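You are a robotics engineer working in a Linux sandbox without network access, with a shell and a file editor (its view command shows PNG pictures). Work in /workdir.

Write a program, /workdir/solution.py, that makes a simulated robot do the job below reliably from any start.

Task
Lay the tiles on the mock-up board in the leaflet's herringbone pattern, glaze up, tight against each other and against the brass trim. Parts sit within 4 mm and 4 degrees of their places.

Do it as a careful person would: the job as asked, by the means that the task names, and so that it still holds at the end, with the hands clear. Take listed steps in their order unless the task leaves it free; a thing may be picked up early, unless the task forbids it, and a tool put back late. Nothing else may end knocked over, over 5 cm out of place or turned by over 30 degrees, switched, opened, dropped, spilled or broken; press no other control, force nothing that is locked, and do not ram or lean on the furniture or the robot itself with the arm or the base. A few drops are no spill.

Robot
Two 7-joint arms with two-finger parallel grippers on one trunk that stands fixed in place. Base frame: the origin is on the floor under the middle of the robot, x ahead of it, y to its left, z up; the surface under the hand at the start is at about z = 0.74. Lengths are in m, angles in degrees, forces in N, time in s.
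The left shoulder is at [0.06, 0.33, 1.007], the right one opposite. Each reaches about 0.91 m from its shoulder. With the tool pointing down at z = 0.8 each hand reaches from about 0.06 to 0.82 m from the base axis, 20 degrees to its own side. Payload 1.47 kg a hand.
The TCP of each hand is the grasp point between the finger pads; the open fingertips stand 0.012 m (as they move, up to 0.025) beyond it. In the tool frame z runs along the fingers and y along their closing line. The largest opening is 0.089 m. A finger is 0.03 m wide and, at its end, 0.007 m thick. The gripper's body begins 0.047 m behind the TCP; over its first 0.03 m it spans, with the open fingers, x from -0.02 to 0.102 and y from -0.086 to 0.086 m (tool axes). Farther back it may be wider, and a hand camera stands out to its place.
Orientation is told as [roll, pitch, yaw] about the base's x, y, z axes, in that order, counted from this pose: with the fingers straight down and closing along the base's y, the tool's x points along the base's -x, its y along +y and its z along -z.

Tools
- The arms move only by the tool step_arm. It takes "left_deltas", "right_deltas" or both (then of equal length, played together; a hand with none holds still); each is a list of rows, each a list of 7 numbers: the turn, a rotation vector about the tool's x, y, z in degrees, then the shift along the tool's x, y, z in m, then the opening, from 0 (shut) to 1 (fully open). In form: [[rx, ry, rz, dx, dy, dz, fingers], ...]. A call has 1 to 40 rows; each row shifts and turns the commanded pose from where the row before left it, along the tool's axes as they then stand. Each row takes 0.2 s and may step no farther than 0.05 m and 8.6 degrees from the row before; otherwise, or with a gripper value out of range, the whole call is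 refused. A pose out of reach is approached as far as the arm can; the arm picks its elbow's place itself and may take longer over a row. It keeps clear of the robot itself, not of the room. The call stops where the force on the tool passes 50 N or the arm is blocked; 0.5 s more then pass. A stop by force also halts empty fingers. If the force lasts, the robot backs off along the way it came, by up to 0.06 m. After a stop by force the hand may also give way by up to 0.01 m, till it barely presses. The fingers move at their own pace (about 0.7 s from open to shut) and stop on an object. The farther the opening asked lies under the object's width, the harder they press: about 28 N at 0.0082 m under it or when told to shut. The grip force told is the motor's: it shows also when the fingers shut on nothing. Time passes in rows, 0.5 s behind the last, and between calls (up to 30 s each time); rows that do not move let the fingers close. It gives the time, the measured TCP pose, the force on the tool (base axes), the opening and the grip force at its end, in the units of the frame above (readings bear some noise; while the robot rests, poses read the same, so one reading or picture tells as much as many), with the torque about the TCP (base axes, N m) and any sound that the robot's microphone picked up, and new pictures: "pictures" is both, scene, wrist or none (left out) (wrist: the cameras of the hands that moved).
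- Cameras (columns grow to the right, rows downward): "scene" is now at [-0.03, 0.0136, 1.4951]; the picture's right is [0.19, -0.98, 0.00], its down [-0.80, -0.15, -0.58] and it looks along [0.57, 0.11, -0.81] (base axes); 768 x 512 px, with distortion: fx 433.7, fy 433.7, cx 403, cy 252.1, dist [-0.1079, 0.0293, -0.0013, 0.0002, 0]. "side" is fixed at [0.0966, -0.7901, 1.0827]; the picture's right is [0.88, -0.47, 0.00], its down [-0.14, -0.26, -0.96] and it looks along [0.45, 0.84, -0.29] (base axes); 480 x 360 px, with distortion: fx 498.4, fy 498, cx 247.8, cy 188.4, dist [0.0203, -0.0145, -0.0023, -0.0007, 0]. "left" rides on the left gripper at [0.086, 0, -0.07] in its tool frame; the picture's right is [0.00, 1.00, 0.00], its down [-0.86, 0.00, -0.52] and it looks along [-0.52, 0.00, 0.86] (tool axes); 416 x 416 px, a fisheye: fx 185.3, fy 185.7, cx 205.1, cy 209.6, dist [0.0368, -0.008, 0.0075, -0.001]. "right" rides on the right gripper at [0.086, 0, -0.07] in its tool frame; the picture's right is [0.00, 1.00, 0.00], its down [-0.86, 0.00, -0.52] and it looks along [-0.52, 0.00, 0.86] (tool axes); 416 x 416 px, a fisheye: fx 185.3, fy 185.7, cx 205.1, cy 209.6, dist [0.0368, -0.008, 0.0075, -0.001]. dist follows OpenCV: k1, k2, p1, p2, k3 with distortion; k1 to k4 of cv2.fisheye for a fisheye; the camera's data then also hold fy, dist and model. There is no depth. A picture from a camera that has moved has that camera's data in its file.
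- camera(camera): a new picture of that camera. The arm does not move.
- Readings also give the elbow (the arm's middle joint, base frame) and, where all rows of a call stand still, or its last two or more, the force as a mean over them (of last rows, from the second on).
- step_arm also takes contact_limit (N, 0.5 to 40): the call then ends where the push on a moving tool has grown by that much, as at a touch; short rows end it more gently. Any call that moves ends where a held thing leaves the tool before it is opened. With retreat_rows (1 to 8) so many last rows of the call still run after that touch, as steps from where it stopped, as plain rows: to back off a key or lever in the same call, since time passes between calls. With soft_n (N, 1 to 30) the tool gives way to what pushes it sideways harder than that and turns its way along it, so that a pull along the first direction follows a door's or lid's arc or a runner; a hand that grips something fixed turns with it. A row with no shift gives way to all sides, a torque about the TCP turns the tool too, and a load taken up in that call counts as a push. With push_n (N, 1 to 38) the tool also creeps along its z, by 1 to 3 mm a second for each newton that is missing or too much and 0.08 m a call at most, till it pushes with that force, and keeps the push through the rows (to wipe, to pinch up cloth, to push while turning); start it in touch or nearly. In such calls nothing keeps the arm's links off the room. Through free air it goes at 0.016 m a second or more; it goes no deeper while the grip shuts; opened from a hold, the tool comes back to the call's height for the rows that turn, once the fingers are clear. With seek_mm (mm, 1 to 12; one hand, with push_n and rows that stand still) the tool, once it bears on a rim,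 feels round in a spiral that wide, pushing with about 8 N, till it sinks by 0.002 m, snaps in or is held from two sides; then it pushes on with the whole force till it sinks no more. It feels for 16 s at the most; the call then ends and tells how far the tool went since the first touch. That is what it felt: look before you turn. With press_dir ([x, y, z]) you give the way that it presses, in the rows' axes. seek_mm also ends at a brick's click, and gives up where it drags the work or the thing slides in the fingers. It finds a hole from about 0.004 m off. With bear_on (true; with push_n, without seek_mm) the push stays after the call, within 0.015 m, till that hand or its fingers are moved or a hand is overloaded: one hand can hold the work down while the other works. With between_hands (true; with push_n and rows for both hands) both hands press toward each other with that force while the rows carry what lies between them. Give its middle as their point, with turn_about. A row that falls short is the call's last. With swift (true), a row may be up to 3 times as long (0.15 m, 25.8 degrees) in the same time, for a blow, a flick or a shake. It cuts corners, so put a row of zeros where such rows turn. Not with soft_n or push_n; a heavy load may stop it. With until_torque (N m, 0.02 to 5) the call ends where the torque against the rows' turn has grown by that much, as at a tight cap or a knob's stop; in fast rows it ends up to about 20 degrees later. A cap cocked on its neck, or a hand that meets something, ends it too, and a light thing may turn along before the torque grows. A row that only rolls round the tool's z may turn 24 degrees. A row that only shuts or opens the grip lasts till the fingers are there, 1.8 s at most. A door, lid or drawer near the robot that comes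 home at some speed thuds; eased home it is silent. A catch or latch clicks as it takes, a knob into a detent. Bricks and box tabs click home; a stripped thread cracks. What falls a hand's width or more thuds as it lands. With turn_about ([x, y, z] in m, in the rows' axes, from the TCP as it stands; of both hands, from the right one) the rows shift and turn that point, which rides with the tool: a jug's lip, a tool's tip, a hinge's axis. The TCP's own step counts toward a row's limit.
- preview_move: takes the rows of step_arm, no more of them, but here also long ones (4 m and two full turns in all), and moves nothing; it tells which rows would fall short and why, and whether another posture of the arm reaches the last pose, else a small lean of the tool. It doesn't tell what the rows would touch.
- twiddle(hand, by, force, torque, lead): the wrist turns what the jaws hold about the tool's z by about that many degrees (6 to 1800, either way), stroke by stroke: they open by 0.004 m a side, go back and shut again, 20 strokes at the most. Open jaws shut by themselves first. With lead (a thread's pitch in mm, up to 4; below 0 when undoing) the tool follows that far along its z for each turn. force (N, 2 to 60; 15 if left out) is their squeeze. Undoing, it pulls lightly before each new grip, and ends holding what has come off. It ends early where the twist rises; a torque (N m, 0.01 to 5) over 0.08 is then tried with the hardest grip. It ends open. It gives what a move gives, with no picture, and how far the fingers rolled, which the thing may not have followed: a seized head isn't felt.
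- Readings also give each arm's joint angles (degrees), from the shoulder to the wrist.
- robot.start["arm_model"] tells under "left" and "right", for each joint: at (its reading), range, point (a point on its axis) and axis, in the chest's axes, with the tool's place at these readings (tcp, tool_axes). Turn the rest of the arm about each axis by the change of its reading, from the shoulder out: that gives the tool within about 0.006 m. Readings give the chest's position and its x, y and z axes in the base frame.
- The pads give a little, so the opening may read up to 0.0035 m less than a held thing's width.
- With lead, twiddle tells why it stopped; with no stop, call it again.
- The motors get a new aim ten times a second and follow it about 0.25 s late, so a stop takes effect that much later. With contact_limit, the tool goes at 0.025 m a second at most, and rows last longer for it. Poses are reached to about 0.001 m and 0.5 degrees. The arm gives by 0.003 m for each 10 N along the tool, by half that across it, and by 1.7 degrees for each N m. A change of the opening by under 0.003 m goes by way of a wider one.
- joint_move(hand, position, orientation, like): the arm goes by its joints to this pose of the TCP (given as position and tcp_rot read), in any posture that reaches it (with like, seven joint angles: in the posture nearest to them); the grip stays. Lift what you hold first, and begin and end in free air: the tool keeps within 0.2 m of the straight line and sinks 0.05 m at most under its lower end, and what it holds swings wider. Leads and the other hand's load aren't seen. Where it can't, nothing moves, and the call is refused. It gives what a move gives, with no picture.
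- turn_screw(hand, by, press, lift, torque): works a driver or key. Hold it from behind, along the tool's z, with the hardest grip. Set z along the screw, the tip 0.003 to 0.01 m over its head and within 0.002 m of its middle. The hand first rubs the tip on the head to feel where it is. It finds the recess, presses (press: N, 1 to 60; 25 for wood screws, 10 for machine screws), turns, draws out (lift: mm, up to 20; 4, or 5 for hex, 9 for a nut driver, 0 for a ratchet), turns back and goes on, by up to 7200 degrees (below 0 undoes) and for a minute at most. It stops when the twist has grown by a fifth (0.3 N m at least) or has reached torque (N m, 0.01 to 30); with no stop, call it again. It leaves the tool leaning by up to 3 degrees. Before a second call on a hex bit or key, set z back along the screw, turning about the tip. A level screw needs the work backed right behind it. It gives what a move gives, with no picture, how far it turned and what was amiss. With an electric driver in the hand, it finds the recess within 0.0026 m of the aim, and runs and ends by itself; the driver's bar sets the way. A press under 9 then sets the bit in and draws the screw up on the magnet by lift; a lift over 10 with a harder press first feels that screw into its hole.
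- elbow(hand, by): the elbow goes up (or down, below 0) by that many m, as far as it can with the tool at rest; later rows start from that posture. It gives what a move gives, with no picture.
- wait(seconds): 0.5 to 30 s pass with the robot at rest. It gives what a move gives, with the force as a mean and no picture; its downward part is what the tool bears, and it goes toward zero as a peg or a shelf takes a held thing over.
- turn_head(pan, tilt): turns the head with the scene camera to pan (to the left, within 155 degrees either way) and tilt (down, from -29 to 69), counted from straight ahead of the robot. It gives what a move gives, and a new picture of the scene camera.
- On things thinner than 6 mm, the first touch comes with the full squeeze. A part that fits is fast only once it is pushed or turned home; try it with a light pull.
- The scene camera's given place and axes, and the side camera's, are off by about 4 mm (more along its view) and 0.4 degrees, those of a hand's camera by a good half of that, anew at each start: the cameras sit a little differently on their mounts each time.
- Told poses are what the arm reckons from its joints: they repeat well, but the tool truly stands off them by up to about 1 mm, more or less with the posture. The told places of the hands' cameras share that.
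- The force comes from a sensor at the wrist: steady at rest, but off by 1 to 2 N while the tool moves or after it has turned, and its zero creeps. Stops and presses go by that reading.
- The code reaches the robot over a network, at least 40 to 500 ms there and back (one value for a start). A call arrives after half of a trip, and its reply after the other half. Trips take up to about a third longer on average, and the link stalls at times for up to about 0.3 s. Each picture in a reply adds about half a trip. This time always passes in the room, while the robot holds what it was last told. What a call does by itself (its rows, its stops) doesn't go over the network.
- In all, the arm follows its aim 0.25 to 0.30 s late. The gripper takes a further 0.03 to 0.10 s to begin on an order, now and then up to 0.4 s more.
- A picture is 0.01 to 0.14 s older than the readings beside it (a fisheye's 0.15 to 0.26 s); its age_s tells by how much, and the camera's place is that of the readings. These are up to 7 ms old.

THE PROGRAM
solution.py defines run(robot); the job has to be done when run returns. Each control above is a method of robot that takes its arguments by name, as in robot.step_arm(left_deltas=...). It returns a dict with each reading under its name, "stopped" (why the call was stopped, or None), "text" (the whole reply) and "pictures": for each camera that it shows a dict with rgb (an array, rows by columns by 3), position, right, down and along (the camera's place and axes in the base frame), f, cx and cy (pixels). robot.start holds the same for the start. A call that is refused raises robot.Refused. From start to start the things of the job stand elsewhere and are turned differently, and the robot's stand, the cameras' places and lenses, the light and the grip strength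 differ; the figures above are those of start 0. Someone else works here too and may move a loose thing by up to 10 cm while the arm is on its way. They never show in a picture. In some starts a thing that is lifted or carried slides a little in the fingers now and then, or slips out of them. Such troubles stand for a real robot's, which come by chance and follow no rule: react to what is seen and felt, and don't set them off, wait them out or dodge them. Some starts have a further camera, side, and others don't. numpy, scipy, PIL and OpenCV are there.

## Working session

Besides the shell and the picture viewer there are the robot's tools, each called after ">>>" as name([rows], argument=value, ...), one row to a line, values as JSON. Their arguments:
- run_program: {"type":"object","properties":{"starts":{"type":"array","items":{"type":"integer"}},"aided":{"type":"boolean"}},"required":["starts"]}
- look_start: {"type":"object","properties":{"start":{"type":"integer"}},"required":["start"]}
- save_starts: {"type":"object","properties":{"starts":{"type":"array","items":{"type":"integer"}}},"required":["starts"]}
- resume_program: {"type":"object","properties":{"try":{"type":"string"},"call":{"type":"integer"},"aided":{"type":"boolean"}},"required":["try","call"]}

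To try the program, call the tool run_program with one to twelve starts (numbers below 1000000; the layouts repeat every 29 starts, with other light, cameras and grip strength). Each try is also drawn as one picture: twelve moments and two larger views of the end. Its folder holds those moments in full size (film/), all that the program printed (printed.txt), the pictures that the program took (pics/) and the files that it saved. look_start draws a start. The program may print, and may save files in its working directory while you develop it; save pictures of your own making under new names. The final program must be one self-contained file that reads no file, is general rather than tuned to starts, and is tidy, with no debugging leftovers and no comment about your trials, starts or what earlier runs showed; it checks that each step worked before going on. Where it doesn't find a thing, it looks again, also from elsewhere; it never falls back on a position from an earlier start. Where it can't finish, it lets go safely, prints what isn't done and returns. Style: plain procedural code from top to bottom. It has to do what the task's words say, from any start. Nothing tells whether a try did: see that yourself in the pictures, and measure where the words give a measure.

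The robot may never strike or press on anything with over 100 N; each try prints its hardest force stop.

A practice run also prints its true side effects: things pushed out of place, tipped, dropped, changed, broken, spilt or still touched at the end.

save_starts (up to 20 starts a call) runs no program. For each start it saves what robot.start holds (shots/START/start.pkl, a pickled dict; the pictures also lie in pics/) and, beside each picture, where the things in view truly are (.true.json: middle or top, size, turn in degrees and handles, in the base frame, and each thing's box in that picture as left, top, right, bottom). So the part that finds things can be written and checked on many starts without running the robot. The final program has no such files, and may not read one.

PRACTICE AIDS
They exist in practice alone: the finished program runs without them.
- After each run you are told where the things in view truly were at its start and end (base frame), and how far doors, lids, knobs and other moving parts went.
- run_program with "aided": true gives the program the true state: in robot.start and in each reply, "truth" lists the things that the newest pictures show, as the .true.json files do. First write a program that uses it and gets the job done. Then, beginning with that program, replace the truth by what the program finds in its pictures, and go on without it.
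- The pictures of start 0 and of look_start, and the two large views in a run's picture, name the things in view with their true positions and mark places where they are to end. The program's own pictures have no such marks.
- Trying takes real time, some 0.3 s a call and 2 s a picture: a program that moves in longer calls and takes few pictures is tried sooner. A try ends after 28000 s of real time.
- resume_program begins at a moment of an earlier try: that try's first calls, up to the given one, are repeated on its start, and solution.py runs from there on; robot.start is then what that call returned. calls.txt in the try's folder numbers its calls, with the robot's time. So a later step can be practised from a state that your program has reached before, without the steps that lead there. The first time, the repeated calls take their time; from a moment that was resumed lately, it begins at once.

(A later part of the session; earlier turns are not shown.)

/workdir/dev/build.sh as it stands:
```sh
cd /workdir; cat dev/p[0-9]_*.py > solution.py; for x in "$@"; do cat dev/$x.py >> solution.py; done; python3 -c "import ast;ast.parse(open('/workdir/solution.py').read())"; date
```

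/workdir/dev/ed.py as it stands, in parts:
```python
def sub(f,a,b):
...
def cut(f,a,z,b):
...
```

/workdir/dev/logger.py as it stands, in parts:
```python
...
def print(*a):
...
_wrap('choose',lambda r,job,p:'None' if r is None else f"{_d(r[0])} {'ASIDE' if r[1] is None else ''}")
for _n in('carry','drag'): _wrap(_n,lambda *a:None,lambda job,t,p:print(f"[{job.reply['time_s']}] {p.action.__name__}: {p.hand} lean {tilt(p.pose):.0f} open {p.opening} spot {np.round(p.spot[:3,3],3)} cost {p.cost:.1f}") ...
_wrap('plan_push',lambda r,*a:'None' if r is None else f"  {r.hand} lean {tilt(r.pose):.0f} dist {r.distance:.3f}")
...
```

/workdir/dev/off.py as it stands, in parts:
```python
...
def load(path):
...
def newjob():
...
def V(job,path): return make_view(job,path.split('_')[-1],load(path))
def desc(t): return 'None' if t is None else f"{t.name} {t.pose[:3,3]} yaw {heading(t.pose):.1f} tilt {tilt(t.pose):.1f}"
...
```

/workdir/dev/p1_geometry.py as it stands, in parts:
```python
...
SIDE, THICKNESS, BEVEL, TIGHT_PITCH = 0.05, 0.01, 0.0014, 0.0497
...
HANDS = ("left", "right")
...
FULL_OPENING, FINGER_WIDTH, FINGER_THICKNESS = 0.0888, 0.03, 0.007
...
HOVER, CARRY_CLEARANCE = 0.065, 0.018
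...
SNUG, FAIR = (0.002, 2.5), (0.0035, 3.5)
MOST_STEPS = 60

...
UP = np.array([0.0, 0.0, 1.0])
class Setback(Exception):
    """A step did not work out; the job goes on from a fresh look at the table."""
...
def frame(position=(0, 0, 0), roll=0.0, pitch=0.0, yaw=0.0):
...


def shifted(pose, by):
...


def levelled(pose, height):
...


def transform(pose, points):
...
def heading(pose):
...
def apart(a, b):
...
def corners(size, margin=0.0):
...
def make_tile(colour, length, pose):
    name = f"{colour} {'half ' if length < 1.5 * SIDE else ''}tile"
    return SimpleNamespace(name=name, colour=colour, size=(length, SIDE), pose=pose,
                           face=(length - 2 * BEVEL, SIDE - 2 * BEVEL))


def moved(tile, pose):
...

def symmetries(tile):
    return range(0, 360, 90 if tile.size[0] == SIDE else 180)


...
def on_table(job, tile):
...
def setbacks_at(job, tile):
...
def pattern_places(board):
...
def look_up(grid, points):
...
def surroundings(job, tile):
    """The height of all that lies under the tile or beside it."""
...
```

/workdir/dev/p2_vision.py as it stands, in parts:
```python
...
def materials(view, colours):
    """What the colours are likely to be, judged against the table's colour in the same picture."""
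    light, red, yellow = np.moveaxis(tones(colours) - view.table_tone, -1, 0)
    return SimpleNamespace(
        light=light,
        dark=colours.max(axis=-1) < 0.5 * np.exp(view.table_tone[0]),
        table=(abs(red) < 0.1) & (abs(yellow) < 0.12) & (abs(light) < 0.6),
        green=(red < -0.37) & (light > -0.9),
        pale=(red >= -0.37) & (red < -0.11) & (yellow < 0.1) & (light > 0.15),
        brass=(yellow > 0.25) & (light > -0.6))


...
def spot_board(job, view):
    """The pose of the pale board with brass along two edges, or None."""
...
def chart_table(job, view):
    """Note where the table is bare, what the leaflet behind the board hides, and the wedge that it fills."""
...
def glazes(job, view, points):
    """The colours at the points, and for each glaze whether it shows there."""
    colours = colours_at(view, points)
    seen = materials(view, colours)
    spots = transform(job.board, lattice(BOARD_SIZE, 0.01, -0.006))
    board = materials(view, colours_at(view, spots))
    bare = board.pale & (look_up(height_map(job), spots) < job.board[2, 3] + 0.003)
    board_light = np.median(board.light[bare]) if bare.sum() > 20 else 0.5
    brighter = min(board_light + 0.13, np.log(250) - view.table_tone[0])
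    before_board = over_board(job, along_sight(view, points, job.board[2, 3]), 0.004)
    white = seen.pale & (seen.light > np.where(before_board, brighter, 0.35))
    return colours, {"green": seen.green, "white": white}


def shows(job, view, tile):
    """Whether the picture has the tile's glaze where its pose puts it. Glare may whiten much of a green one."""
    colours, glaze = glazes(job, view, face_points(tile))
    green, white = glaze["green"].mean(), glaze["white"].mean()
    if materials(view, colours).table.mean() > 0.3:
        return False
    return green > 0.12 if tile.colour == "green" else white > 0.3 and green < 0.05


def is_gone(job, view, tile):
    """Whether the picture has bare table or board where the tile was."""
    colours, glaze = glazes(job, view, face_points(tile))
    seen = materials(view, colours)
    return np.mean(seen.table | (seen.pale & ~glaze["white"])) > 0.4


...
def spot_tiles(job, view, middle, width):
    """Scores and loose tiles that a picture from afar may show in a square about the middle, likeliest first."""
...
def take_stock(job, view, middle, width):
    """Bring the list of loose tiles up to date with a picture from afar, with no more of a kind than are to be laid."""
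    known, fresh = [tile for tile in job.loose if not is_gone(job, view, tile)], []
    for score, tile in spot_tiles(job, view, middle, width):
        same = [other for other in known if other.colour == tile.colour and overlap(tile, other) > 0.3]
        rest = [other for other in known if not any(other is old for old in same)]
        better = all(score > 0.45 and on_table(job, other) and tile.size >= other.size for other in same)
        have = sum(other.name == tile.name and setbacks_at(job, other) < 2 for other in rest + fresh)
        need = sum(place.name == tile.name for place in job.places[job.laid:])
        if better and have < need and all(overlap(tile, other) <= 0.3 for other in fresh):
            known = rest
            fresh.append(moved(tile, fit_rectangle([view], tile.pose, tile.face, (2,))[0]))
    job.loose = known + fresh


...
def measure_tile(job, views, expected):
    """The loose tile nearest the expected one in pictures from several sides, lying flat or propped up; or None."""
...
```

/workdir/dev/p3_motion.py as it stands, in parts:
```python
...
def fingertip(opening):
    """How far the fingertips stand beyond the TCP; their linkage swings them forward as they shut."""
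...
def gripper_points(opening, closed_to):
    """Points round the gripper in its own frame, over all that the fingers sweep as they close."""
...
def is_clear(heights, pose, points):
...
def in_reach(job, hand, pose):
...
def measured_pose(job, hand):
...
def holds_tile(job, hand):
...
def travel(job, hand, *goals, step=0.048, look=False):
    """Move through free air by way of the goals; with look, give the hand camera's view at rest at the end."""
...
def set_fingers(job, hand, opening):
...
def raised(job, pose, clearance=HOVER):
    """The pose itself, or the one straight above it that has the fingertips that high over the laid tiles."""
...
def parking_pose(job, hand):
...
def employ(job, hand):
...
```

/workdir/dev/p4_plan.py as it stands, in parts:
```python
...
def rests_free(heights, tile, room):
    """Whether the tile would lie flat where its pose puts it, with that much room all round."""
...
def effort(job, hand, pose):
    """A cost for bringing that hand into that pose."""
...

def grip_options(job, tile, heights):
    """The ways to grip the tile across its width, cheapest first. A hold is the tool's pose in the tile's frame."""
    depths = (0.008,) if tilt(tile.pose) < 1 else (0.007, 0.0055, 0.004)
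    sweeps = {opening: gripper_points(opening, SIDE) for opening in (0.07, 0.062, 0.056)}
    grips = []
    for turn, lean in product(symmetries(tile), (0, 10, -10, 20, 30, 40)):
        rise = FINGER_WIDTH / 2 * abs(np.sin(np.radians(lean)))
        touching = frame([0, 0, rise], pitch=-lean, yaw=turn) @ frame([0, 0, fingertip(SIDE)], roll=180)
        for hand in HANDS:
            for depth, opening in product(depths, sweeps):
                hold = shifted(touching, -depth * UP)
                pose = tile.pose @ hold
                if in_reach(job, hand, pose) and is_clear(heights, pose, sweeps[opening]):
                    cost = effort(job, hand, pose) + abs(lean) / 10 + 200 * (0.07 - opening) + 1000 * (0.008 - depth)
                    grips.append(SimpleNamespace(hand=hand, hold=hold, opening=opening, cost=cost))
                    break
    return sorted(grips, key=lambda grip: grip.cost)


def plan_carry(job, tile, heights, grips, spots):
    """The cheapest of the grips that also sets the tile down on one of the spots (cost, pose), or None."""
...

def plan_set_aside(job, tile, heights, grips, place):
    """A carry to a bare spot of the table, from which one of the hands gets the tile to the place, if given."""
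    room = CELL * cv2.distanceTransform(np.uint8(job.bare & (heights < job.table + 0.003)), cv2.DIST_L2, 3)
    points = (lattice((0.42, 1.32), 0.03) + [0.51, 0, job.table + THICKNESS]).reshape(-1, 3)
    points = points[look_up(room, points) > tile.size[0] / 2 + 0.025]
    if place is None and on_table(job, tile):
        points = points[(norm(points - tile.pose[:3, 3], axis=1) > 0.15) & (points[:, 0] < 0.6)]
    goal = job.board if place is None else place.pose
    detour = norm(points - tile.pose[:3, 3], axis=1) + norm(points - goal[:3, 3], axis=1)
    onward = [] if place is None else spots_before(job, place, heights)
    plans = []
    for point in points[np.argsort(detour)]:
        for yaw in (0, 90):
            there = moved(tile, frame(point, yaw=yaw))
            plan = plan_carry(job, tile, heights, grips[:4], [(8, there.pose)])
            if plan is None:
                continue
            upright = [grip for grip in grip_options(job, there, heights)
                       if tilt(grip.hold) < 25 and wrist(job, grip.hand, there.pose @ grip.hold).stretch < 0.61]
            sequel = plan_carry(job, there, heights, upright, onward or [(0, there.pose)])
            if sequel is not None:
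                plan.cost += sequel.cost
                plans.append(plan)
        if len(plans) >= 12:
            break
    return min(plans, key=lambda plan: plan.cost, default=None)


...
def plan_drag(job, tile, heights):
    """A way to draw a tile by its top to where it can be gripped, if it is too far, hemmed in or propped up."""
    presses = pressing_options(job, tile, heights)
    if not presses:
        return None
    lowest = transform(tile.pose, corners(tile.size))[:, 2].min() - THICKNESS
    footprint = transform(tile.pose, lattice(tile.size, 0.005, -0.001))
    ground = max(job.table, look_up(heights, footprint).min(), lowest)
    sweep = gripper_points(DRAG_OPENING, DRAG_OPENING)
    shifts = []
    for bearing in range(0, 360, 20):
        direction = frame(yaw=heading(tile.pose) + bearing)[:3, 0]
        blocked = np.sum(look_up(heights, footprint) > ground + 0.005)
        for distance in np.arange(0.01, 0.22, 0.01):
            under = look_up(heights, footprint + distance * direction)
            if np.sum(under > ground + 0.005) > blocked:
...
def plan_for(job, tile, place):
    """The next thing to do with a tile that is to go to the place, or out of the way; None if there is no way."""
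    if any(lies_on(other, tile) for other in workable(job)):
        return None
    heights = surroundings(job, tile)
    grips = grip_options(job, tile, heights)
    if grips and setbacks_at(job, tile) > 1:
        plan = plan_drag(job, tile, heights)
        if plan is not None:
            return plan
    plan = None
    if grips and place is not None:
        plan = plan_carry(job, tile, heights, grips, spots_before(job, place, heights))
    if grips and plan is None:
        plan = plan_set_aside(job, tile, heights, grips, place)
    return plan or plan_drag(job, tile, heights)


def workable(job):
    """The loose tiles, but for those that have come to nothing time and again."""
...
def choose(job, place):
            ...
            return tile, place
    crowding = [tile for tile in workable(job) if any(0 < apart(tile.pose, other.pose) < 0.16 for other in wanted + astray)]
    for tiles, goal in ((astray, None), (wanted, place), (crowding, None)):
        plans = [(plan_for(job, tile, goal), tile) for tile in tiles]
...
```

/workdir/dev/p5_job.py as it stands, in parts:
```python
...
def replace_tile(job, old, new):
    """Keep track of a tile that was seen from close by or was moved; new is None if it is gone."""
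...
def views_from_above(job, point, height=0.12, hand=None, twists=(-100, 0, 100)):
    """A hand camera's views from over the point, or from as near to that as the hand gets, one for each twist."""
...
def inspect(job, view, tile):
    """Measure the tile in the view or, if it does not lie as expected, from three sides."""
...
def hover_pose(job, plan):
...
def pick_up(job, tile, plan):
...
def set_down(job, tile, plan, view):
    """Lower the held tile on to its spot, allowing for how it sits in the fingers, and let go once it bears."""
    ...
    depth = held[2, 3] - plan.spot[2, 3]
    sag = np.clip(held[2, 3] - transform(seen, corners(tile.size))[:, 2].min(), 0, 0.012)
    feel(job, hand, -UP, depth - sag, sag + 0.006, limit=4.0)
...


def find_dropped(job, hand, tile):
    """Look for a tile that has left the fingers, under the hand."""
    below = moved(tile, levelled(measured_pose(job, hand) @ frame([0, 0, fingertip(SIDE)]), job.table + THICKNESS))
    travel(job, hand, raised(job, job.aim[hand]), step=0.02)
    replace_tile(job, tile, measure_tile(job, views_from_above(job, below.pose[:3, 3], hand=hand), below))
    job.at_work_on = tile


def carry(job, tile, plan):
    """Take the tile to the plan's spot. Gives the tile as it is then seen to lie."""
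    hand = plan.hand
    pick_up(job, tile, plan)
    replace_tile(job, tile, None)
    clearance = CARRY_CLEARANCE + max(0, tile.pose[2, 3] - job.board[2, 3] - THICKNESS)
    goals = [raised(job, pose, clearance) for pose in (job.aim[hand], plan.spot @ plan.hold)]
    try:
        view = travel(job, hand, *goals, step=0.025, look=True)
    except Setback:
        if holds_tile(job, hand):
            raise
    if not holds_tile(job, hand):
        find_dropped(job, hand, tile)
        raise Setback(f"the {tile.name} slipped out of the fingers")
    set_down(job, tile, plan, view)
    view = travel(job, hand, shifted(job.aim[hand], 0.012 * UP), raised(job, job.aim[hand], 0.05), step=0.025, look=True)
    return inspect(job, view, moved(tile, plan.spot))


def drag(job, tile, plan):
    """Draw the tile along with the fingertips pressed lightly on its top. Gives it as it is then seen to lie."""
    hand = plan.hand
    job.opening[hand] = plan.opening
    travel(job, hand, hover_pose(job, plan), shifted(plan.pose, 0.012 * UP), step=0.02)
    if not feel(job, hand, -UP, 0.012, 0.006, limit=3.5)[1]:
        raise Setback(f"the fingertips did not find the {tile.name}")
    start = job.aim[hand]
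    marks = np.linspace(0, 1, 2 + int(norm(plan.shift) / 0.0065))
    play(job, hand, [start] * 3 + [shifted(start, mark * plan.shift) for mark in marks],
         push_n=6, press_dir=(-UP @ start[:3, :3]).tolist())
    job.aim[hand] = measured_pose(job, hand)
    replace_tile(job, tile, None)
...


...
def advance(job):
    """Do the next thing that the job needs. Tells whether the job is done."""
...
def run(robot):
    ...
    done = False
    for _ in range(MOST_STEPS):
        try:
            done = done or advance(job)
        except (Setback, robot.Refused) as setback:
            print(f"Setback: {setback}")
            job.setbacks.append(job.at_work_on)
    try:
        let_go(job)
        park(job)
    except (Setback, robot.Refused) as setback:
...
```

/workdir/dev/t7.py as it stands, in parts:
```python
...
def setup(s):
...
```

```bash
cd /workdir && mkdir -p dev/bak12 && cp dev/p[0-9]_*.py dev/bak12/ && cat dev/ed.py && python3 - <<'E'
exec(open('dev/ed.py').read())
sub(p1,'''    name = f"{colour} {'half ' if length < 1.5 * SIDE else ''}tile"
    return SimpleNamespace(name=name, colour=colour, size=(length, SIDE), pose=pose,
                           face=(length - 2 * BEVEL, SIDE - 2 * BEVEL))
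''','''    """A green or a white tile, or an upturned one, which shows its bare back."""
    name = f"{colour} {'half ' if length < 1.5 * SIDE else ''}tile"
    inset = SIDE - TIGHT_PITCH if colour == "upturned" else 2 * BEVEL
    return SimpleNamespace(name=name, colour=colour, size=(length, SIDE), pose=pose,
                           face=(length - inset, SIDE - inset))


def may_be(tile, other):
    return tile.size == other.size and tile.colour in (other.colour, "upturned")
''')
sub(p2,'''        brass=(yellow''','''        biscuit=(abs(red + yellow + 0.21) < 0.08) & (abs(red + 0.14) < 0.06) & (light > 0.2),
        brass=(yellow''')
sub(p2,'''    """The colours at the points, and for each glaze whether it shows there."""''','''    """The colours at the points, and whether either glaze or a tile's back shows there."""''')
sub(p2,'''    white = seen.pale & (seen.light > np.where(before_board, brighter, 0.35))
    return colours, {"green": seen.green, "white": white}''','''    white = seen.pale & ~seen.biscuit & (seen.light > np.where(before_board, brighter, 0.35))
    return colours, {"green": seen.green, "white": white, "upturned": seen.biscuit}''')
sub(p2,'''    green, white = glaze["green"].mean(), glaze["white"].mean()
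    if materials(view, colours).table.mean() > 0.3:
        return False
    return green > 0.12 if tile.colour == "green" else white > 0.3 and green < 0.05''','''    if materials(view, colours).table.mean() > 0.3:
        return False
    green, white, back = (mask.mean() for mask in glaze.values())
    if tile.colour == "green":
        return green > 0.12
    return green < 0.05 and (white > 0.3 and back < 0.5 if tile.colour == "white" else back >= 0.5)''')
sub(p2,'''(seen.pale & ~glaze["white"])) > 0.4''','''(seen.pale & ~glaze["white"] & ~seen.biscuit)) > 0.4''')
sub(p2,'''        have = sum(other.name == tile.name and setbacks_at(job, other) < 2 for other in rest + fresh)
        need = sum(place.name == tile.name for place in job.places[job.laid:])''','''        have = sum(may_be(tile, other) and setbacks_at(job, other) < 2 for other in rest + fresh)
        need = sum(may_be(tile, place) for place in job.places[job.laid:])''')
sub(p4,'''def grip_options(job, tile, heights):''','''def grip_options(job, tile, heights, leans=(0, 10, -10, 20, 30, 40)):''')
sub(p4,'''product(symmetries(tile), (0, 10, -10, 20, 30, 40)):''','''product(symmetries(tile), leans):''')
sub(p4,'''def plan_set_aside(''','''def plan_turn_over(job, tile, heights):
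    """A way to turn an upturned tile over where it lies: up on its end, and down again from its other side; or None."""
    if tile.colour != "upturned" or not on_table(job, tile) or not rests_free(heights, tile, 0.02):
        return None
    sweep = gripper_points(FULL_OPENING, SIDE)
    on_end = frame([THICKNESS / 2, 0, tile.size[0] / 2 - THICKNESS], pitch=90)
    for grip in grip_options(job, tile, heights, leans=(50,)):
        pick = tile.pose @ grip.hold
        before, after = (frame(tile.pose[:3, 3], yaw=heading(pick) + turn) for turn in (0, 180))
        hand, hold = grip.hand, inv(before) @ pick
        poses = before @ on_end @ hold, after @ on_end @ hold, after @ hold
        if all(in_reach(job, hand, pose) and is_clear(heights, pose, sweep) for pose in poses):
            down = SimpleNamespace(hand=hand, pose=poses[1], opening=grip.opening, hold=hold, spot=after)
            return SimpleNamespace(action=turn_over, hand=hand, pose=pick, opening=grip.opening, hold=hold,
                                   spot=before @ on_end, down=down, cost=grip.cost + effort(job, hand, poses[2]))
    return None


def plan_set_aside(''')
sub(p4,'''            sequel = plan_carry(job, there, heights, upright, onward or [(0, there.pose)])
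''','''            sequel = plan_carry(job, there, heights, upright, onward or [(0, there.pose)])
            if tile.colour == "upturned":
                sequel = plan_turn_over(job, there, heights)
''')
sub(p4,'''    plan = None
    if grips and place is not None:''','''    plan = plan_turn_over(job, tile, heights)
    if grips and place is not None:''')
sub(p4,'''    crowding = [tile for tile in workable(job) if any(0 < apart(tile.pose, other.pose) < 0.16 for other in wanted + astray)]
    for tiles, goal in ((astray, None), (wanted, place), (crowding, None)):''','''    upturned = [tile for tile in workable(job) if tile.colour == "upturned"]
    crowding = [tile for tile in workable(job)
                if any(0 < apart(tile.pose, other.pose) < 0.16 for other in astray + wanted + upturned)]
    for tiles, goal in ((astray, None), (wanted, place), (upturned, None), (crowding, None)):''')
sub(p5,'''    sag = np.clip(held[2, 3] - transform(seen, corners(tile.size))[:, 2].min(), 0, 0.012)''','''    sag = np.clip(lowest_corner(moved(tile, held)) - lowest_corner(moved(tile, seen)), 0, 0.012)''')
sub(p4,'''    lowest = transform(tile.pose, corners(tile.size))[:, 2].min() - THICKNESS
''','')
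sub(p4,'''look_up(heights, footprint).min(), lowest)''','''look_up(heights, footprint).min(), lowest_corner(tile) - THICKNESS)''')
sub(p1,'''def symmetries(tile):''','''def lowest_corner(tile):
    return transform(tile.pose, corners(tile.size))[:, 2].min()


def symmetries(tile):''')
cut(p5,'def find_dropped(','def drag(','''def find_dropped(job, hand, tile):
    """Look under the hand for a tile that has left the fingers; it may have landed either side up."""
    below = levelled(measured_pose(job, hand) @ frame([0, 0, fingertip(SIDE)]), job.table + THICKNESS)
    travel(job, hand, raised(job, job.aim[hand]), step=0.02)
    views = views_from_above(job, below[:3, 3], hand=hand)
    for colour in sorted({tile.colour, "upturned"}):
        replace_tile(job, tile, measure_tile(job, views, make_tile(colour, tile.size[0], below)))
    job.at_work_on = tile


def transfer(job, tile, plan):
    """Pick the tile up, move it just clear of all that lies about and set it down on the plan's spot."""
    hand = plan.hand
    pick_up(job, tile, plan)
    replace_tile(job, tile, None)
    clearance = CARRY_CLEARANCE + max(0, lowest_corner(tile) - job.board[2, 3] - THICKNESS)
    goals = [raised(job, pose, clearance + end[2, 3] - lowest_corner(moved(tile, end)))
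             for pose, end in ((job.aim[hand], tile.pose), (plan.spot @ plan.hold, plan.spot))]
    try:
        view = travel(job, hand, *goals, step=0.025, look=True)
    except Setback:
        if holds_tile(job, hand):
            raise
    if not holds_tile(job, hand):
        find_dropped(job, hand, tile)
        raise Setback(f"the {tile.name} slipped out of the fingers")
    set_down(job, tile, plan, view)


def withdraw(job, hand):
    """Lift the fingers off a tile that was set down, and give the hand camera's view of it."""
    return travel(job, hand, shifted(job.aim[hand], 0.012 * UP), raised(job, job.aim[hand], 0.05), step=0.025, look=True)


def carry(job, tile, plan):
    """Take the tile to the plan's spot. Gives the tile as it is then seen to lie."""
    transfer(job, tile, plan)
    return inspect(job, withdraw(job, plan.hand), moved(tile, plan.spot))


def turn_over(job, tile, plan):
    """Stand an upturned tile on its end, take it anew from its glazed side and lay it down. Gives it as then seen."""
    hand, down = plan.hand, plan.down
    transfer(job, tile, plan)
    set_fingers(job, hand, FULL_OPENING)
    travel(job, hand, *(shifted(pose, (tile.size[0] / 2 + 0.035) * UP) for pose in (job.aim[hand], down.pose)), step=0.02)
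    transfer(job, moved(tile, down.pose @ inv(down.hold)), down)
    view = withdraw(job, hand)
    green, white = (make_tile(colour, tile.size[0], down.spot) for colour in ("green", "white"))
    return inspect(job, view, green if shows(job, view, green) else white)


''')
sub(p5,'''    for _ in range(MOST_STEPS):
        try:
            done = done or advance(job)
        except (Setback, robot.Refused) as setback:
            print(f"Setback: {setback}")
            job.setbacks.append(job.at_work_on)
''','''    for _ in range(MOST_STEPS):
        try:
            done = advance(job)
        except (Setback, robot.Refused) as setback:
            print(f"Setback: {setback}")
            job.setbacks.append(job.at_work_on)
        if done or sum(tile is None for tile in job.setbacks) > MOST_VAIN_LOOKS:
            break
''')
sub(p1,'MOST_STEPS = 60','MOST_STEPS, MOST_VAIN_LOOKS = 60, 5')
sub('dev/logger.py',"for _n in('carry','drag'):","for _n in('carry','drag','turn_over'):")
E
cat dev/t7.py; bash dev/build.sh logger
```

```text
def sub(f,a,b):
    s=open(f).read(); assert s.count(a)==1,(f,a,s.count(a)); open(f,'w').write(s.replace(a,b))
def cut(f,a,z,b):
    s=open(f).read(); i=s.index(a); j=s.index(z,i) if z else len(s); open(f,'w').write(s[:i]+b+s[j:])
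p1,p2,p3,p4,p5=['/workdir/dev/'+n for n in('p1_geometry.py','p2_vision.py','p3_motion.py','p4_plan.py','p5_job.py')]
exec(open('dev/off.py').read())
L=pickle.load(open('dev/layouts.pkl','rb'))
def setup(s):
    job=newjob(); b,T=L[s]; job.board=frame([b[0],round(b[1]/.05)*.05,.758]); job.places=pattern_places(job.board)
    v=V(job,f'shots/{s}/pics/000_scene'); t=time.time(); chart_table(job,v); job.t=time.time()-t
    im=np.uint8(colours_at(v,map_points(.74)))[:,:,::-1].copy()
    for m,c in((job.hidden,(255,0,0)),(job.leaflet>0,(0,0,255))): cv2.drawContours(im,cv2.findContours(np.uint8(m),0,1)[0],-1,c,3)
    P=map_points(.74)-job.board[:3,3]; job.bare=(P[...,0]>-.4)&(P[...,0]<.45)&(abs(P[...,1])<.6)&~job.hidden
    job.loose=list(map(truetile,T))
    return job,cv2.resize(im[150:520,250:950][::-1,::-1],(280,148),interpolation=cv2.INTER_AREA)
def sim(job,verbose=True,s=''):
    out=[]; tm=0
    for it in range(40):
        if job.laid==15: break
        job.working=None; job.aim={h:parking_pose(job,h) for h in HANDS}; place=job.places[job.laid]
        t=time.time(); c=choose(job,place); tm=max(tm,time.time()-t)
        if c is None: out.append('STUCK'); break
        tile,goal=c; plan=plan_for(job,tile,goal); job.working=plan.hand
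        tile=replace_tile(job,tile,moved(tile,plan.spot)); tag=plan.hand[0]+(f'{tilt(plan.pose):.0f}' if tilt(plan.pose)>1 else '')
        if lies_before(job,tile,goal):
            job.aim[plan.hand]=plan.spot@plan.hold; gap=misfit(job,tile,place)[0]; tag+='+'*round(gap[:2].sum()/.015-2)
            for axis in np.argsort(-gap[:2]):
                p=plan_push(job,tile,place,axis)
                if p is None: tag+='NOPUSH'; continue
                if p.hand!=job.working or tilt(p.pose)>1: tag+=f'/{p.hand[0]}{"xy"[axis]}{tilt(p.pose):.0f}'
                job.working=p.hand; job.aim[p.hand]=p.pose; gap[axis]=0
                tile = replace_tile(job, tile, moved(tile, shifted(place.pose, -job.board[:3, :2] @ gap[:2])))
            replace_tile(job,tile,None); job.laid+=1; out.append(tag)
        else: out.append(('(drag ' if plan.action is drag else '(via ' if goal else '(ASIDE ')+tag+')')
    if verbose or job.laid<15 or 'NOPUSH' in ''.join(out): print(s,job.laid,' '.join(o for o in out if '(' in o or 'NO' in o or 'ST' in o),f'{tm:.1f}s',flush=True)
if __name__=='__main__':
    ims=[]
    for s in range(29):
        job,im=setup(s); ims.append(im); sim(job,True,s)
    print(job.t); ims.append(ims[0]*0)
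    cv2.imwrite('pics/z.png',np.vstack([np.hstack(ims[i:i+5]) for i in range(0,30,5)]))
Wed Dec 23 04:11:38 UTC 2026
```

```bash
cd /workdir && cat > dev/t31.py <<'E'
__name__='x'; exec(open('dev/t7.py').read())
from multiprocessing import Pool
def one(s):
    job,_=setup(s); all_=list(job.loose); out=[]
    for k in range(0,15,2):
        t0=all_[k]; tile=make_tile('upturned',t0.size[0],t0.pose)
        job.loose=[t for t in all_ if t is not t0]+[tile]; tag=''; tm=0
        for it in range(6):
            job.working=None; job.aim={h:parking_pose(job,h) for h in HANDS}
            t=time.time(); plan=plan_for(job,tile,None); tm=max(tm,time.time()-t)
            if plan is None: tag+='STUCK'; break
            tag+=plan.action.__name__[0]
            if plan.action is turn_over: break
            tile=replace_tile(job,tile,moved(tile,plan.spot))
        out.append(('H' if 'half' in tile.name else 'W')+':'+tag+(f'({tm:.0f}s)' if tm>3 else ''))
    print(s,' '.join(out),flush=True)
for s in range(int(sys.argv[1]),29,4): one(s)
E
nproc; for i in 0 1 2 3; do OMP_NUM_THREADS=1 python3 dev/t31.py $i & done; wait
```

```text
2
0 H:ct W:ct H:ct W:t H:t W:t W:ct W:t
1 H:ct W:ct H:ct W:t H:ct W:t W:t W:t
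3 H:ct W:ct H:ct W:ct H:t W:ct W:ct W:ct
2 H:ct W:ct H:ct W:ct H:t W:t W:t W:ct
4 H:ct W:ct H:ct W:ct H:t W:ct W:ct W:ct
7 H:ct W:ct H:ct W:t H:t W:t W:ct W:ct
6 H:ct W:ct H:STUCK W:ct H:t W:ct W:ct W:ct
5 H:ct W:STUCK H:ct W:ct H:t W:t W:t W:ct
8 H:t W:ct H:ct W:ct H:t W:ct W:t W:ct
10 H:ct W:ct H:ct W:ct H:ct W:ct W:ct W:ct
11 H:ct W:ct H:ct W:ct H:t W:ct W:ct W:ct
9 H:t W:ct H:ct W:ct H:ct W:ct W:ct W:ct
13 H:t W:ct H:ct W:ct H:t W:ct W:t W:t
15 H:ct W:ct H:ct W:ct H:ct W:t W:ct W:ct
14 H:ct W:ct H:ct W:t H:t W:ct W:ct W:ct
12 H:ct W:dct H:ct W:ct H:t W:t W:t W:dct
17 H:ct W:ct H:ct W:ct H:t W:t W:ct W:ct
18 H:t W:ct H:ct W:t H:t W:ct W:ct W:ct
19 H:ct W:ct H:dct W:ct H:t W:ct W:t W:ct
16 H:ct W:dct H:ct W:ct H:t W:t W:t W:ct
22 H:t W:dct H:ct W:ct H:ct W:t W:t W:t
23 H:ct W:ct H:ct W:ct H:ct W:ct W:t W:ct
20 H:ct W:ct H:ct W:ct H:ct W:ct W:ct W:t
21 H:ct W:ct H:ct W:ct H:t W:ct W:ct W:ct
26 H:ct W:STUCK H:ct W:ct H:t W:ct W:ct W:ct
25 H:t W:ct H:dct W:ct H:t W:ct W:t W:ct
27 H:ct W:ct H:ct W:ct H:ct W:ct W:ct W:t
24 H:t W:ct H:dct W:ct H:ct W:ct W:ct W:ct
28 H:t W:STUCK H:ct W:ct H:t W:ct W:t W:ct
```

```bash
cd /workdir && cat > dev/t32.py <<'E'
exec(open('dev/off.py').read())
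L=pickle.load(open('dev/layouts.pkl','rb'))
for s in range(int(sys.argv[1]),40,4):
    job=newjob(); v=V(job,f'shots/{s}/pics/000_scene'); job.board=spot_board(job,v)
    if job.board is None:
        b=L[s%29][0]; job.board=frame([b[0],round(b[1]/.05)*.05,.758])
    job.places=pattern_places(job.board); chart_table(job,v); v=V(job,f'shots/{s}/pics/000_scene')
    M=spot_tiles(job,v,job.board[:3,3],1.4)
    print(s,[(round(float(sc),2),desc(t)) for sc,t in M if t.colour=='upturned'][:3],flush=True)
E
for i in 0 1 2 3; do OMP_NUM_THREADS=1 python3 dev/t32.py $i & done | grep -v '\[\]$'; wait
```

```text
(no output)
```

```bash
cd /workdir && cat > dev/flip.py <<'E'

_survey0=survey; _TODO=['green half tile','white tile','white half tile','green tile']
def survey(job):
    _survey0(job)
    while _TODO:
        name=_TODO.pop()
        fake=lambda t:make_tile('upturned',t.size[0],t.pose)
        C=[(t,plan_turn_over(job,fake(t),surroundings(job,t))) for t in job.loose if t.name==name]
        C=[c for c in C if c[1]]
        if not C: continue
        t,plan=C[0]
        try:
            employ(job,plan.hand); job.opening[plan.hand]=plan.opening
            t=inspect(job,travel(job,plan.hand,hover_pose(job,plan),look=True),t)
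            plan=plan_turn_over(job,fake(t),surroundings(job,t))
            print('[] INJECTED FLIP')
            if plan and plan.hand==job.working: turn_over(job,t,plan)
        except Setback as e: print('(flip)',e)
        _survey0(job)
E
bash dev/build.sh logger flip
```

```text
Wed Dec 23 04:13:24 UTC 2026
```

>>> run_program(starts=[76,80], aided=true)

```text
start 76: the program ran to its end; ended at 1038 s after 400 calls; force stops 0; side effects: none; picture: runs/013_start76/film.png
truly, at the start (base frame, m): green half tile middle [0.573, -0.331, 0.745], turned -22.0 degrees; white backsplash tile middle [0.659, 0.357, 0.745], turned -82.0 degrees; white backsplash tile middle [0.718, -0.345, 0.745], turned 9.0 degrees; white half tile middle [0.323, -0.209, 0.745], turned 164.0 degrees; green half tile middle [0.783, 0.367, 0.745], turned -112.0 degrees; green backsplash tile middle [0.444, 0.516, 0.745], turned 81.0 degrees; green backsplash tile middle [0.659, -0.176, 0.745], turned -89.0 degrees; green backsplash tile middle [0.398, 0.323, 0.745], turned -152.0 degrees; green half tile middle [0.59, 0.48, 0.745], turned -13.0 degrees; white half tile middle [0.447, -0.233, 0.745], turned 53.0 degrees; white backsplash tile middle [0.56, -0.152, 0.745], turned -102.0 degrees; white backsplash tile middle [0.868, 0.437, 0.745], turned -97.0 degrees; white backsplash tile middle [0.556, 0.363, 0.745], turned -88.0 degrees; green half tile middle [0.395, -0.403, 0.745], turned -174.0 degrees; green backsplash tile middle [0.665, 0.626, 0.745], turned -83.0 degrees
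truly, at the end (base frame, m): green half tile middle [0.685, 0.027, 0.763], turned 0.0 degrees; white backsplash tile middle [0.685, 0.151, 0.763], turned -90.0 degrees; white backsplash tile middle [0.586, 0.051, 0.763], turned 90.0 degrees; white half tile middle [0.685, -0.023, 0.763], turned -180.0 degrees; green half tile middle [0.536, 0.226, 0.763], turned -90.0 degrees; green backsplash tile middle [0.66, 0.076, 0.763], turned -180.0 degrees; green backsplash tile middle [0.561, -0.023, 0.763], turned -180.0 degrees; green backsplash tile middle [0.561, 0.176, 0.763], turned -180.0 degrees; green half tile middle [0.685, 0.226, 0.763], turned 0.0 degrees; white half tile middle [0.586, 0.226, 0.763], turned 90.0 degrees; white backsplash tile middle [0.636, 0.002, 0.763], turned -90.0 degrees; white backsplash tile middle [0.536, 0.101, 0.763], turned 90.0 degrees; white backsplash tile middle [0.636, 0.201, 0.763], turned -90.0 degrees; green half tile middle [0.536, 0.027, 0.763], turned -180.0 degrees; green backsplash tile middle [0.611, 0.126, 0.763], turned 0.0 degrees
(flip) the white tile is not where it was
(flip) the green half tile slipped out of the fingers
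All 15 tiles are laid and checked.

start 80: the program ran to its end; ended at 1990 s after 628 calls; force stops 2, the hardest at 56 N; side effects: bs tile7 broken; picture: runs/013_start80/film.png
truly, at the start (base frame, m): green half tile middle [0.654, -0.397, 0.745], turned -20.0 degrees; white backsplash tile middle [0.659, 0.303, 0.745], turned -90.0 degrees; white backsplash tile middle [0.855, -0.231, 0.745], turned -55.0 degrees; white half tile middle [0.378, -0.105, 0.745], turned -168.0 degrees; green half tile middle [0.761, 0.336, 0.745], turned 109.0 degrees; green backsplash tile middle [0.322, 0.401, 0.745], turned -13.0 degrees; green backsplash tile middle [0.71, -0.277, 0.745], turned 129.0 degrees; green backsplash tile middle [0.359, 0.231, 0.745], turned -29.0 degrees; green half tile middle [0.573, 0.432, 0.745], turned 49.0 degrees; white half tile middle [0.512, -0.327, 0.745], turned -50.0 degrees; white backsplash tile middle [0.554, -0.211, 0.745], turned -107.0 degrees; white backsplash tile middle [0.801, 0.471, 0.745], turned -126.0 degrees; white backsplash tile middle [0.477, 0.311, 0.745], turned -68.0 degrees; green half tile middle [0.565, -0.451, 0.745], turned 177.0 degrees; green backsplash tile middle [0.68, 0.481, 0.745], turned -86.0 degrees
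truly, at the end (base frame, m): green half tile middle [0.685, -0.023, 0.763], turned 0.0 degrees; white backsplash tile middle [0.685, 0.101, 0.763], turned -90.0 degrees; white backsplash tile middle [0.536, 0.051, 0.763], turned 90.0 degrees; white half tile middle [0.685, -0.073, 0.763], turned -180.0 degrees; green half tile middle [0.536, 0.176, 0.763], turned 90.0 degrees; green backsplash tile middle [0.561, 0.126, 0.763], turned 0.0 degrees; green backsplash tile middle [0.611, 0.076, 0.763], turned 180.0 degrees; green backsplash tile middle [-16.747, 3.294, -59.998], turned 175.0 degrees; green half tile middle [0.685, 0.176, 0.763], turned 0.0 degrees; white half tile middle [0.586, 0.176, 0.763], turned 0.0 degrees; white backsplash tile middle [0.636, -0.049, 0.763], turned -90.0 degrees; white backsplash tile middle [0.586, 0.001, 0.763], turned 90.0 degrees; white backsplash tile middle [0.636, 0.151, 0.763], turned -90.0 degrees; green half tile middle [0.536, -0.023, 0.763], turned -180.0 degrees; green backsplash tile middle [0.66, 0.026, 0.763], turned 0.0 degrees
(flip) the right hand falls short of its goal
(flip) the white half tile is not where it was
(flip) the white tile is not where it was
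(flip) the white half tile is not where it was
Setback: the green tile slipped out of the fingers
Setback: the fingers did not close on the green tile
Setback: the white half tile is not where it was
Setback: the left hand falls short of its goal
Setback: the left hand falls short of its goal
Setback: the white half tile is not where it was
Setback: the left hand falls short of its goal
Setback: stopped in row 30 (right hand): the force on the tool passed its limit at 50 N (the readings are from after the stop); the commanded pose is now the measured one
Setback: the left hand falls short of its goal
Setback: stopped in row 33 (right hand): the force on the tool passed its limit at 56 N (the readings are from after the stop); the commanded pose is now the measured one
Setback: no tile to go on with is in sight and within reach
Setback: no tile to go on with is in sight and within reach
Setback: no tile to go on with is in sight and within reach
Setback: no tile to go on with is in sight and within reach
Setback: no tile to go on with is in sight and within reach
Setback: no tile to go on with is in sight and within reach
Not done: 1 of 15 tiles are not laid, and the rest may not be tight.
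```

```bash
cd /workdir && grep -n -E "INJECTED|flip|Setback|turn_over" runs/013_start80/log.txt | cut -c1-150; sed -n '14,62p' runs/013_start80/log.txt | cut -c1-230
```

```text
19:[] INJECTED FLIP
20:[80.9] turn_over: right lean 50 open 0.07 spot [0.356 0.233 0.79 ] cost 6.8
28:(flip) the right hand falls short of its goal
34:[] INJECTED FLIP
35:[118.7] turn_over: right lean 50 open 0.07 spot [ 0.379 -0.102  0.765] cost 7.2
63:(flip) the white half tile is not where it was
68:[] INJECTED FLIP
69:[191.7] turn_over: right lean 50 open 0.07 spot [ 0.556 -0.207  0.79 ] cost 7.2
96:(flip) the white tile is not where it was
101:[] INJECTED FLIP
102:[261.4] turn_over: right lean 50 open 0.07 spot [ 0.566 -0.447  0.765] cost 6.8
129:(flip) the white half tile is not where it was
316:Setback: the green tile slipped out of the fingers
365:Setback: the fingers did not close on the green tile
477:Setback: the white half tile is not where it was
484:Setback: the left hand falls short of its goal
492:Setback: the left hand falls short of its goal
502:Setback: the white half tile is not where it was
509:Setback: the left hand falls short of its goal
516:Setback: stopped in row 30 (right hand): the force on the tool passed its limit at 50 N (the readings are from after the stop); the commanded pose
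525:Setback: the left hand falls short of its goal
530:Setback: stopped in row 33 (right hand): the force on the tool passed its limit at 56 N (the readings are from after the stop); the commanded pose
538:[1181.0] turn_over: right lean 50 open 0.07 spot [ 0.625 -0.462  0.765] cost 6.8
566:[1242.9] turn_over: right lean 50 open 0.07 spot [ 0.556 -0.208  0.79 ] cost 7.2
594:[1306.5] turn_over: right lean 50 open 0.07 spot [ 0.38  -0.104  0.765] cost 7.2
823:Setback: no tile to go on with is in sight and within reach
854:Setback: no tile to go on with is in sight and within reach
885:Setback: no tile to go on with is in sight and within reach
916:Setback: no tile to go on with is in sight and within reach
947:Setback: no tile to go on with is in sight and within reach
978:Setback: no tile to go on with is in sight and within reach
[59.8] play:    l n=4 [0.5706, 0.1095, 0.8571] e=[-0.4, -0.3, -0.3] F=[0.3, 0.1, -0.5] w=0.0 f=21.7 q=[40, 24, -19, 105, 10, 52, 84] [0.49, 90.0, 64.42]   
[64.1] play:    l n=17 [0.1404, 0.7409, 1.056] e=[0.3, 0.8, -1.0] F=[0.0, -0.4, -0.8] w=0.0 f=21.9 q=[15, -51, -62, 111, -44, 96, -42] [0.45, -78.96, 89.86]   
[67.0] take_stock: laid 0 loose 15 strays []
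[80.9] play:    r n=42 [0.3762, 0.2215, 0.8358] e=[0.8, -0.8, -1.6] F=[-0.7, -0.4, -0.1] w=0.0699 f=0.1 q=[21, 60, 39, 70, 16, 71, -111] [0.59, 102.11, 82.17] PIC  
[80.9] confirm_tile: #0 green tile [0.3601, 0.231, 0.75] yaw 151.3 tilt 0.0 | true green b d=[1.1, 0.0, 0.0] yaw -29.0 tilt 0 a=0.88 off 0
[] INJECTED FLIP
[80.9] turn_over: right lean 50 open 0.07 spot [0.356 0.233 0.79 ] cost 6.8
[83.6] play:    r n=7 [0.3759, 0.222, 0.7804] e=[0.6, -0.7, -1.7] F=[-0.4, 0.0, 0.1] w=0.0699 f=0.0 q=[22, 65, 38, 69, 15, 68, -113] [0.6, 105.75, 79.22]   
[85.7] play:    r n=6 [0.3759, 0.2221, 0.7666] e=[0.6, -0.6, -1.5] F=[0.3, 0.1, 0.1] w=0.0699 f=0.1 q=[23, 67, 38, 69, 15, 67, -114] [0.6, 106.64, 78.59]   
[85.7] feel:   dir [-0.0, -0.0, -1.0] left -1.5 False
[87.0] play:    r n=1 [0.376, 0.2221, 0.7668] e=[0.7, -0.6, -1.3] F=[0.1, 0.1, 0.1] w=0.0497 f=28.3 q=[23, 67, 38, 69, 15, 67, -114] [0.6, 106.64, 78.59]   
[91.1] play:    r n=18 [0.3468, 0.2387, 0.8516] e=[7.0, -3.4, -8.8] F=[1.4, 0.9, 0.3] w=0.0497 f=28.1 q=[67, 44, 8, 74, -36, 72, -65] [0.59, 79.59, 82.71] PIC   NOTE ['right hand out of reach, approached as far as the arm can: row
[92.4] play:    r n=3 [0.3468, 0.2386, 0.8514] e=[7.0, -3.5, -9.0] F=[1.5, 1.1, 0.2] w=0.0497 f=27.7 q=[67, 44, 9, 74, -36, 72, -65] [0.59, 79.59, 82.71] PIC   NOTE ['right hand out of reach, approached as far as the arm can: row 
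[93.7] play:    r n=3 [0.3468, 0.2386, 0.8514] e=[7.0, -3.5, -9.0] F=[1.3, 0.9, 0.4] w=0.0497 f=27.9 q=[67, 44, 9, 74, -36, 72, -65] [0.59, 79.59, 82.71] PIC   NOTE ['right hand out of reach, approached as far as the arm can: row 
(flip) the right hand falls short of its goal
[105.1] play:    r n=46 [0.1367, -0.7397, 1.0574] e=[-3.4, 0.2, 0.4] F=[2.0, 1.8, 1.9] w=0.0497 f=28.2 q=[14, -52, -62, 112, -44, 96, -41] [0.45, 78.96, 89.86]   
[106.2] play:    r n=1 [0.1395, -0.74, 1.0567] e=[-0.6, -0.1, -0.3] F=[1.7, 1.5, 1.7] w=0.0497 f=28.0 q=[15, -51, -62, 111, -44, 96, -41] [0.45, 78.96, 89.86]   
[109.1] take_stock: laid 0 loose 14 strays [] COUNT ['white tile [0.8582, -0.2311, 0.75] yaw 124.7 tilt 0.0', 'white tile [0.6609, 0.3024, 0.75] yaw 90.3 tilt 0.0', 'white tile [0.8026, 0.471, 0.75] yaw 54.1 tilt 0.0', 'white tile
[118.7] play:    r n=21 [0.3839, -0.1229, 0.8379] e=[0.7, -1.1, 0.5] F=[-0.1, 0.1, 1.0] w=0.0697 f=0.1 q=[-16, 4, 26, 145, 63, 57, -141] [0.29, 97.08, 42.84] PIC   NOTE ['heard: crash']
[118.7] confirm_tile: #1 white half tile [0.3797, -0.1066, 0.75] yaw 12.8 tilt 0.0 | true white h d=[1.7, -1.6, 0.0] yaw -168.0 tilt 0 a=0.85 off 2
[] INJECTED FLIP
[118.7] turn_over: right lean 50 open 0.07 spot [ 0.379 -0.102  0.765] cost 7.2
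[121.3] play:    r n=7 [0.3844, -0.124, 0.782] e=[0.8, -0.4, -0.1] F=[0.3, 0.1, 0.9] w=0.0697 f=0.0 q=[-15, 16, 25, 144, 65, 49, -149] [0.3, 103.84, 36.57]   
[124.2] play:    r n=6 [0.384, -0.1236, 0.7677] e=[0.4, -0.0, -0.4] F=[0.1, 0.0, -0.1] w=0.0697 f=0.0 q=[-18, 19, 28, 143, 65, 46, -151] [0.3, 105.43, 35.0]   
[124.2] feel:   dir [-0.0, -0.0, -1.0] left -0.4 False
[125.7] play:    r n=1 [0.3829, -0.1238, 0.7679] e=[-0.7, -0.2, -0.2] F=[0.0, 0.2, 0.2] w=0.0497 f=28.0 q=[-18, 19, 28, 143, 65, 46, -151] [0.3, 105.43, 35.0]   
[130.2] play:    r n=18 [0.3744, -0.0846, 0.8351] e=[-0.2, -0.5, -0.3] F=[2.1, 1.2, 1.4] w=0.0497 f=27.4 q=[17, 23, 40, 119, -42, 80, -23] [0.42, 56.32, 78.04] PIC  
[] fit_rectangle: in hand [0.9 0.  0.1] 14.3 deg, agree 0.56
[134.6] play:    r n=21 [0.3746, -0.0843, 0.7842] e=[-0.0, -0.2, 7.5] F=[0.0, -0.3, 0.8] w=0.0497 f=28.3 q=[19, 30, 37, 119, -46, 77, -18] [0.42, 52.38, 71.02]  touch 
[134.6] feel:   dir [-0.0, -0.0, -1.0] left 1.3 True
[135.9] play:    r n=1 [0.3746, -0.0843, 0.7841] e=[-0.0, -0.2, -0.1] F=[0.1, 0.0, 0.0] w=0.0564 f=0.2 q=[19, 30, 37, 119, -46, 77, -18] [0.42, 52.86, 71.88]   
[137.4] play:    r n=1 [0.3746, -0.0843, 0.7842] e=[-0.0, -0.2, 0.0] F=[0.1, 0.0, 0.1] w=0.0883 f=0.0 q=[19, 30, 37, 119, -46, 77, -18] [0.42, 52.86, 71.88]   
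[144.6] play:    r n=31 [0.3848, -0.1292, 0.842] e=[-0.0, -0.1, -0.4] F=[-0.4, -0.3, -0.3] w=0.0883 f=0.0 q=[-3, -1, 17, 146, 57, 51, 47] [0.29, -88.28, 43.72]   
[147.3] play:    r n=9 [0.3875, -0.1431, 0.7821] e=[-0.4, -0.3, -0.3] F=[-0.5, 0.0, -0.2] w=0.0704 f=0.0 q=[-4, 10, 16, 146, 61, 44, 37] [0.29, -80.54, 36.45]   
[149.8] play:    r n=8 [0.3842, -0.1291, 0.7822] e=[-0.6, 0.0, -0.2] F=[-0.2, 0.1, 0.1] w=0.0704 f=0.1 q=[-2, 10, 17, 146, 62, 43, 38] [0.29, -82.2, 34.58]   
[149.8] feel:   dir [-0.2, 1.0, -0.0] left -0.2 False
[151.3] play:    r n=1 [0.3843, -0.1293, 0.7822] e=[-0.5, -0.2, -0.2] F=[0.0, 0.4, 0.0] w=0.0497 f=28.3 q=[-2, 10, 17, 146, 62, 43, 38] [0.29, -82.2, 34.58]   
[156.0] play:    r n=19 [0.376, -0.0899, 0.8106] e=[0.1, -0.3, 0.2] F=[-0.9, -0.9, -0.7] w=0.0497 f=27.8 q=[28, 31, 31, 114, -45, 88, 162] [0.44, -125.36, 81.68] PIC  
[] fit_rectangle: in hand [10.1  0.   7.3] 7.7 deg, agree 0.87
[157.6] play:    r n=2 [0.3734, -0.0795, 0.8105] e=[-0.3, 0.3, 0.1] F=[-0.6, -0.7, -0.6] w=0.0497 f=28.3 q=[30, 32, 31, 112, -45, 89, 162] [0.45, -126.04, 82.99]   
[161.2] play:    r n=17 [0.3732, -0.0792, 0.7704] e=[-0.5, 0.6, 8.5] F=[-0.1, 0.1, 0.2] w=0.0497 f=28.2 q=[31, 37, 29, 112, -47, 86, 165] [0.45, -129.71, 78.38]  touch 
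[161.2] feel:   dir [-0.0, -0.0, -1.0] left 2.5 True
[162.5] play:    r n=1 [0.3731, -0.0794, 0.7703] e=[-0.6, 0.4, -0.1] F=[0.3, 0.1, -0.1] w=0.0557 f=0.0 q=[31, 37, 29, 112, -47, 86, 165] [0.45, -129.09, 79.15]   
[164.6] play:    r n=6 [0.3729, -0.0797, 0.8422] e=[-0.8, 0.1, -0.2] F=[-0.1, 0.1, -0.2] w=0.0557 f=0.1 q=[30, 28, 31, 112, -43, 91, 159] [0.45, -123.41, 86.23] PIC  
[164.6] confirm_tile: #2 None
[167.3] play:    r n=8 [0.3628, -0.1177, 0.8777] e=[-0.5, 0.4, -0.3] F=[0.5, 0.9, 0.3] w=0.0883 f=0.0 q=[11, -13, 24, 145, 7, 47, 95] [0.32, -100.0, 59.17] PIC  
[171.0] play:    r n=13 [0.3629, -0.118, 0.878] e=[-0.4, 0.1, 0.0] F=[0.6, 0.7, 0.4] w=0.0883 f=0.1 q=[22, -12, 13, 145, 4, 47, -2] [0.32, -0.0, 59.17] PIC  
[174.7] play:    r n=13 [0.363, -0.1176, 0.8784] e=[-0.3, 0.5, 0.4] F=[0.1, 0.3, -1.0] w=0.0888 f=0.0 q=[32, -12, 3, 145, 1, 47, -100] [0.32, 100.0, 59.17] PIC  
[174.7] measure_tile: #3 None
```

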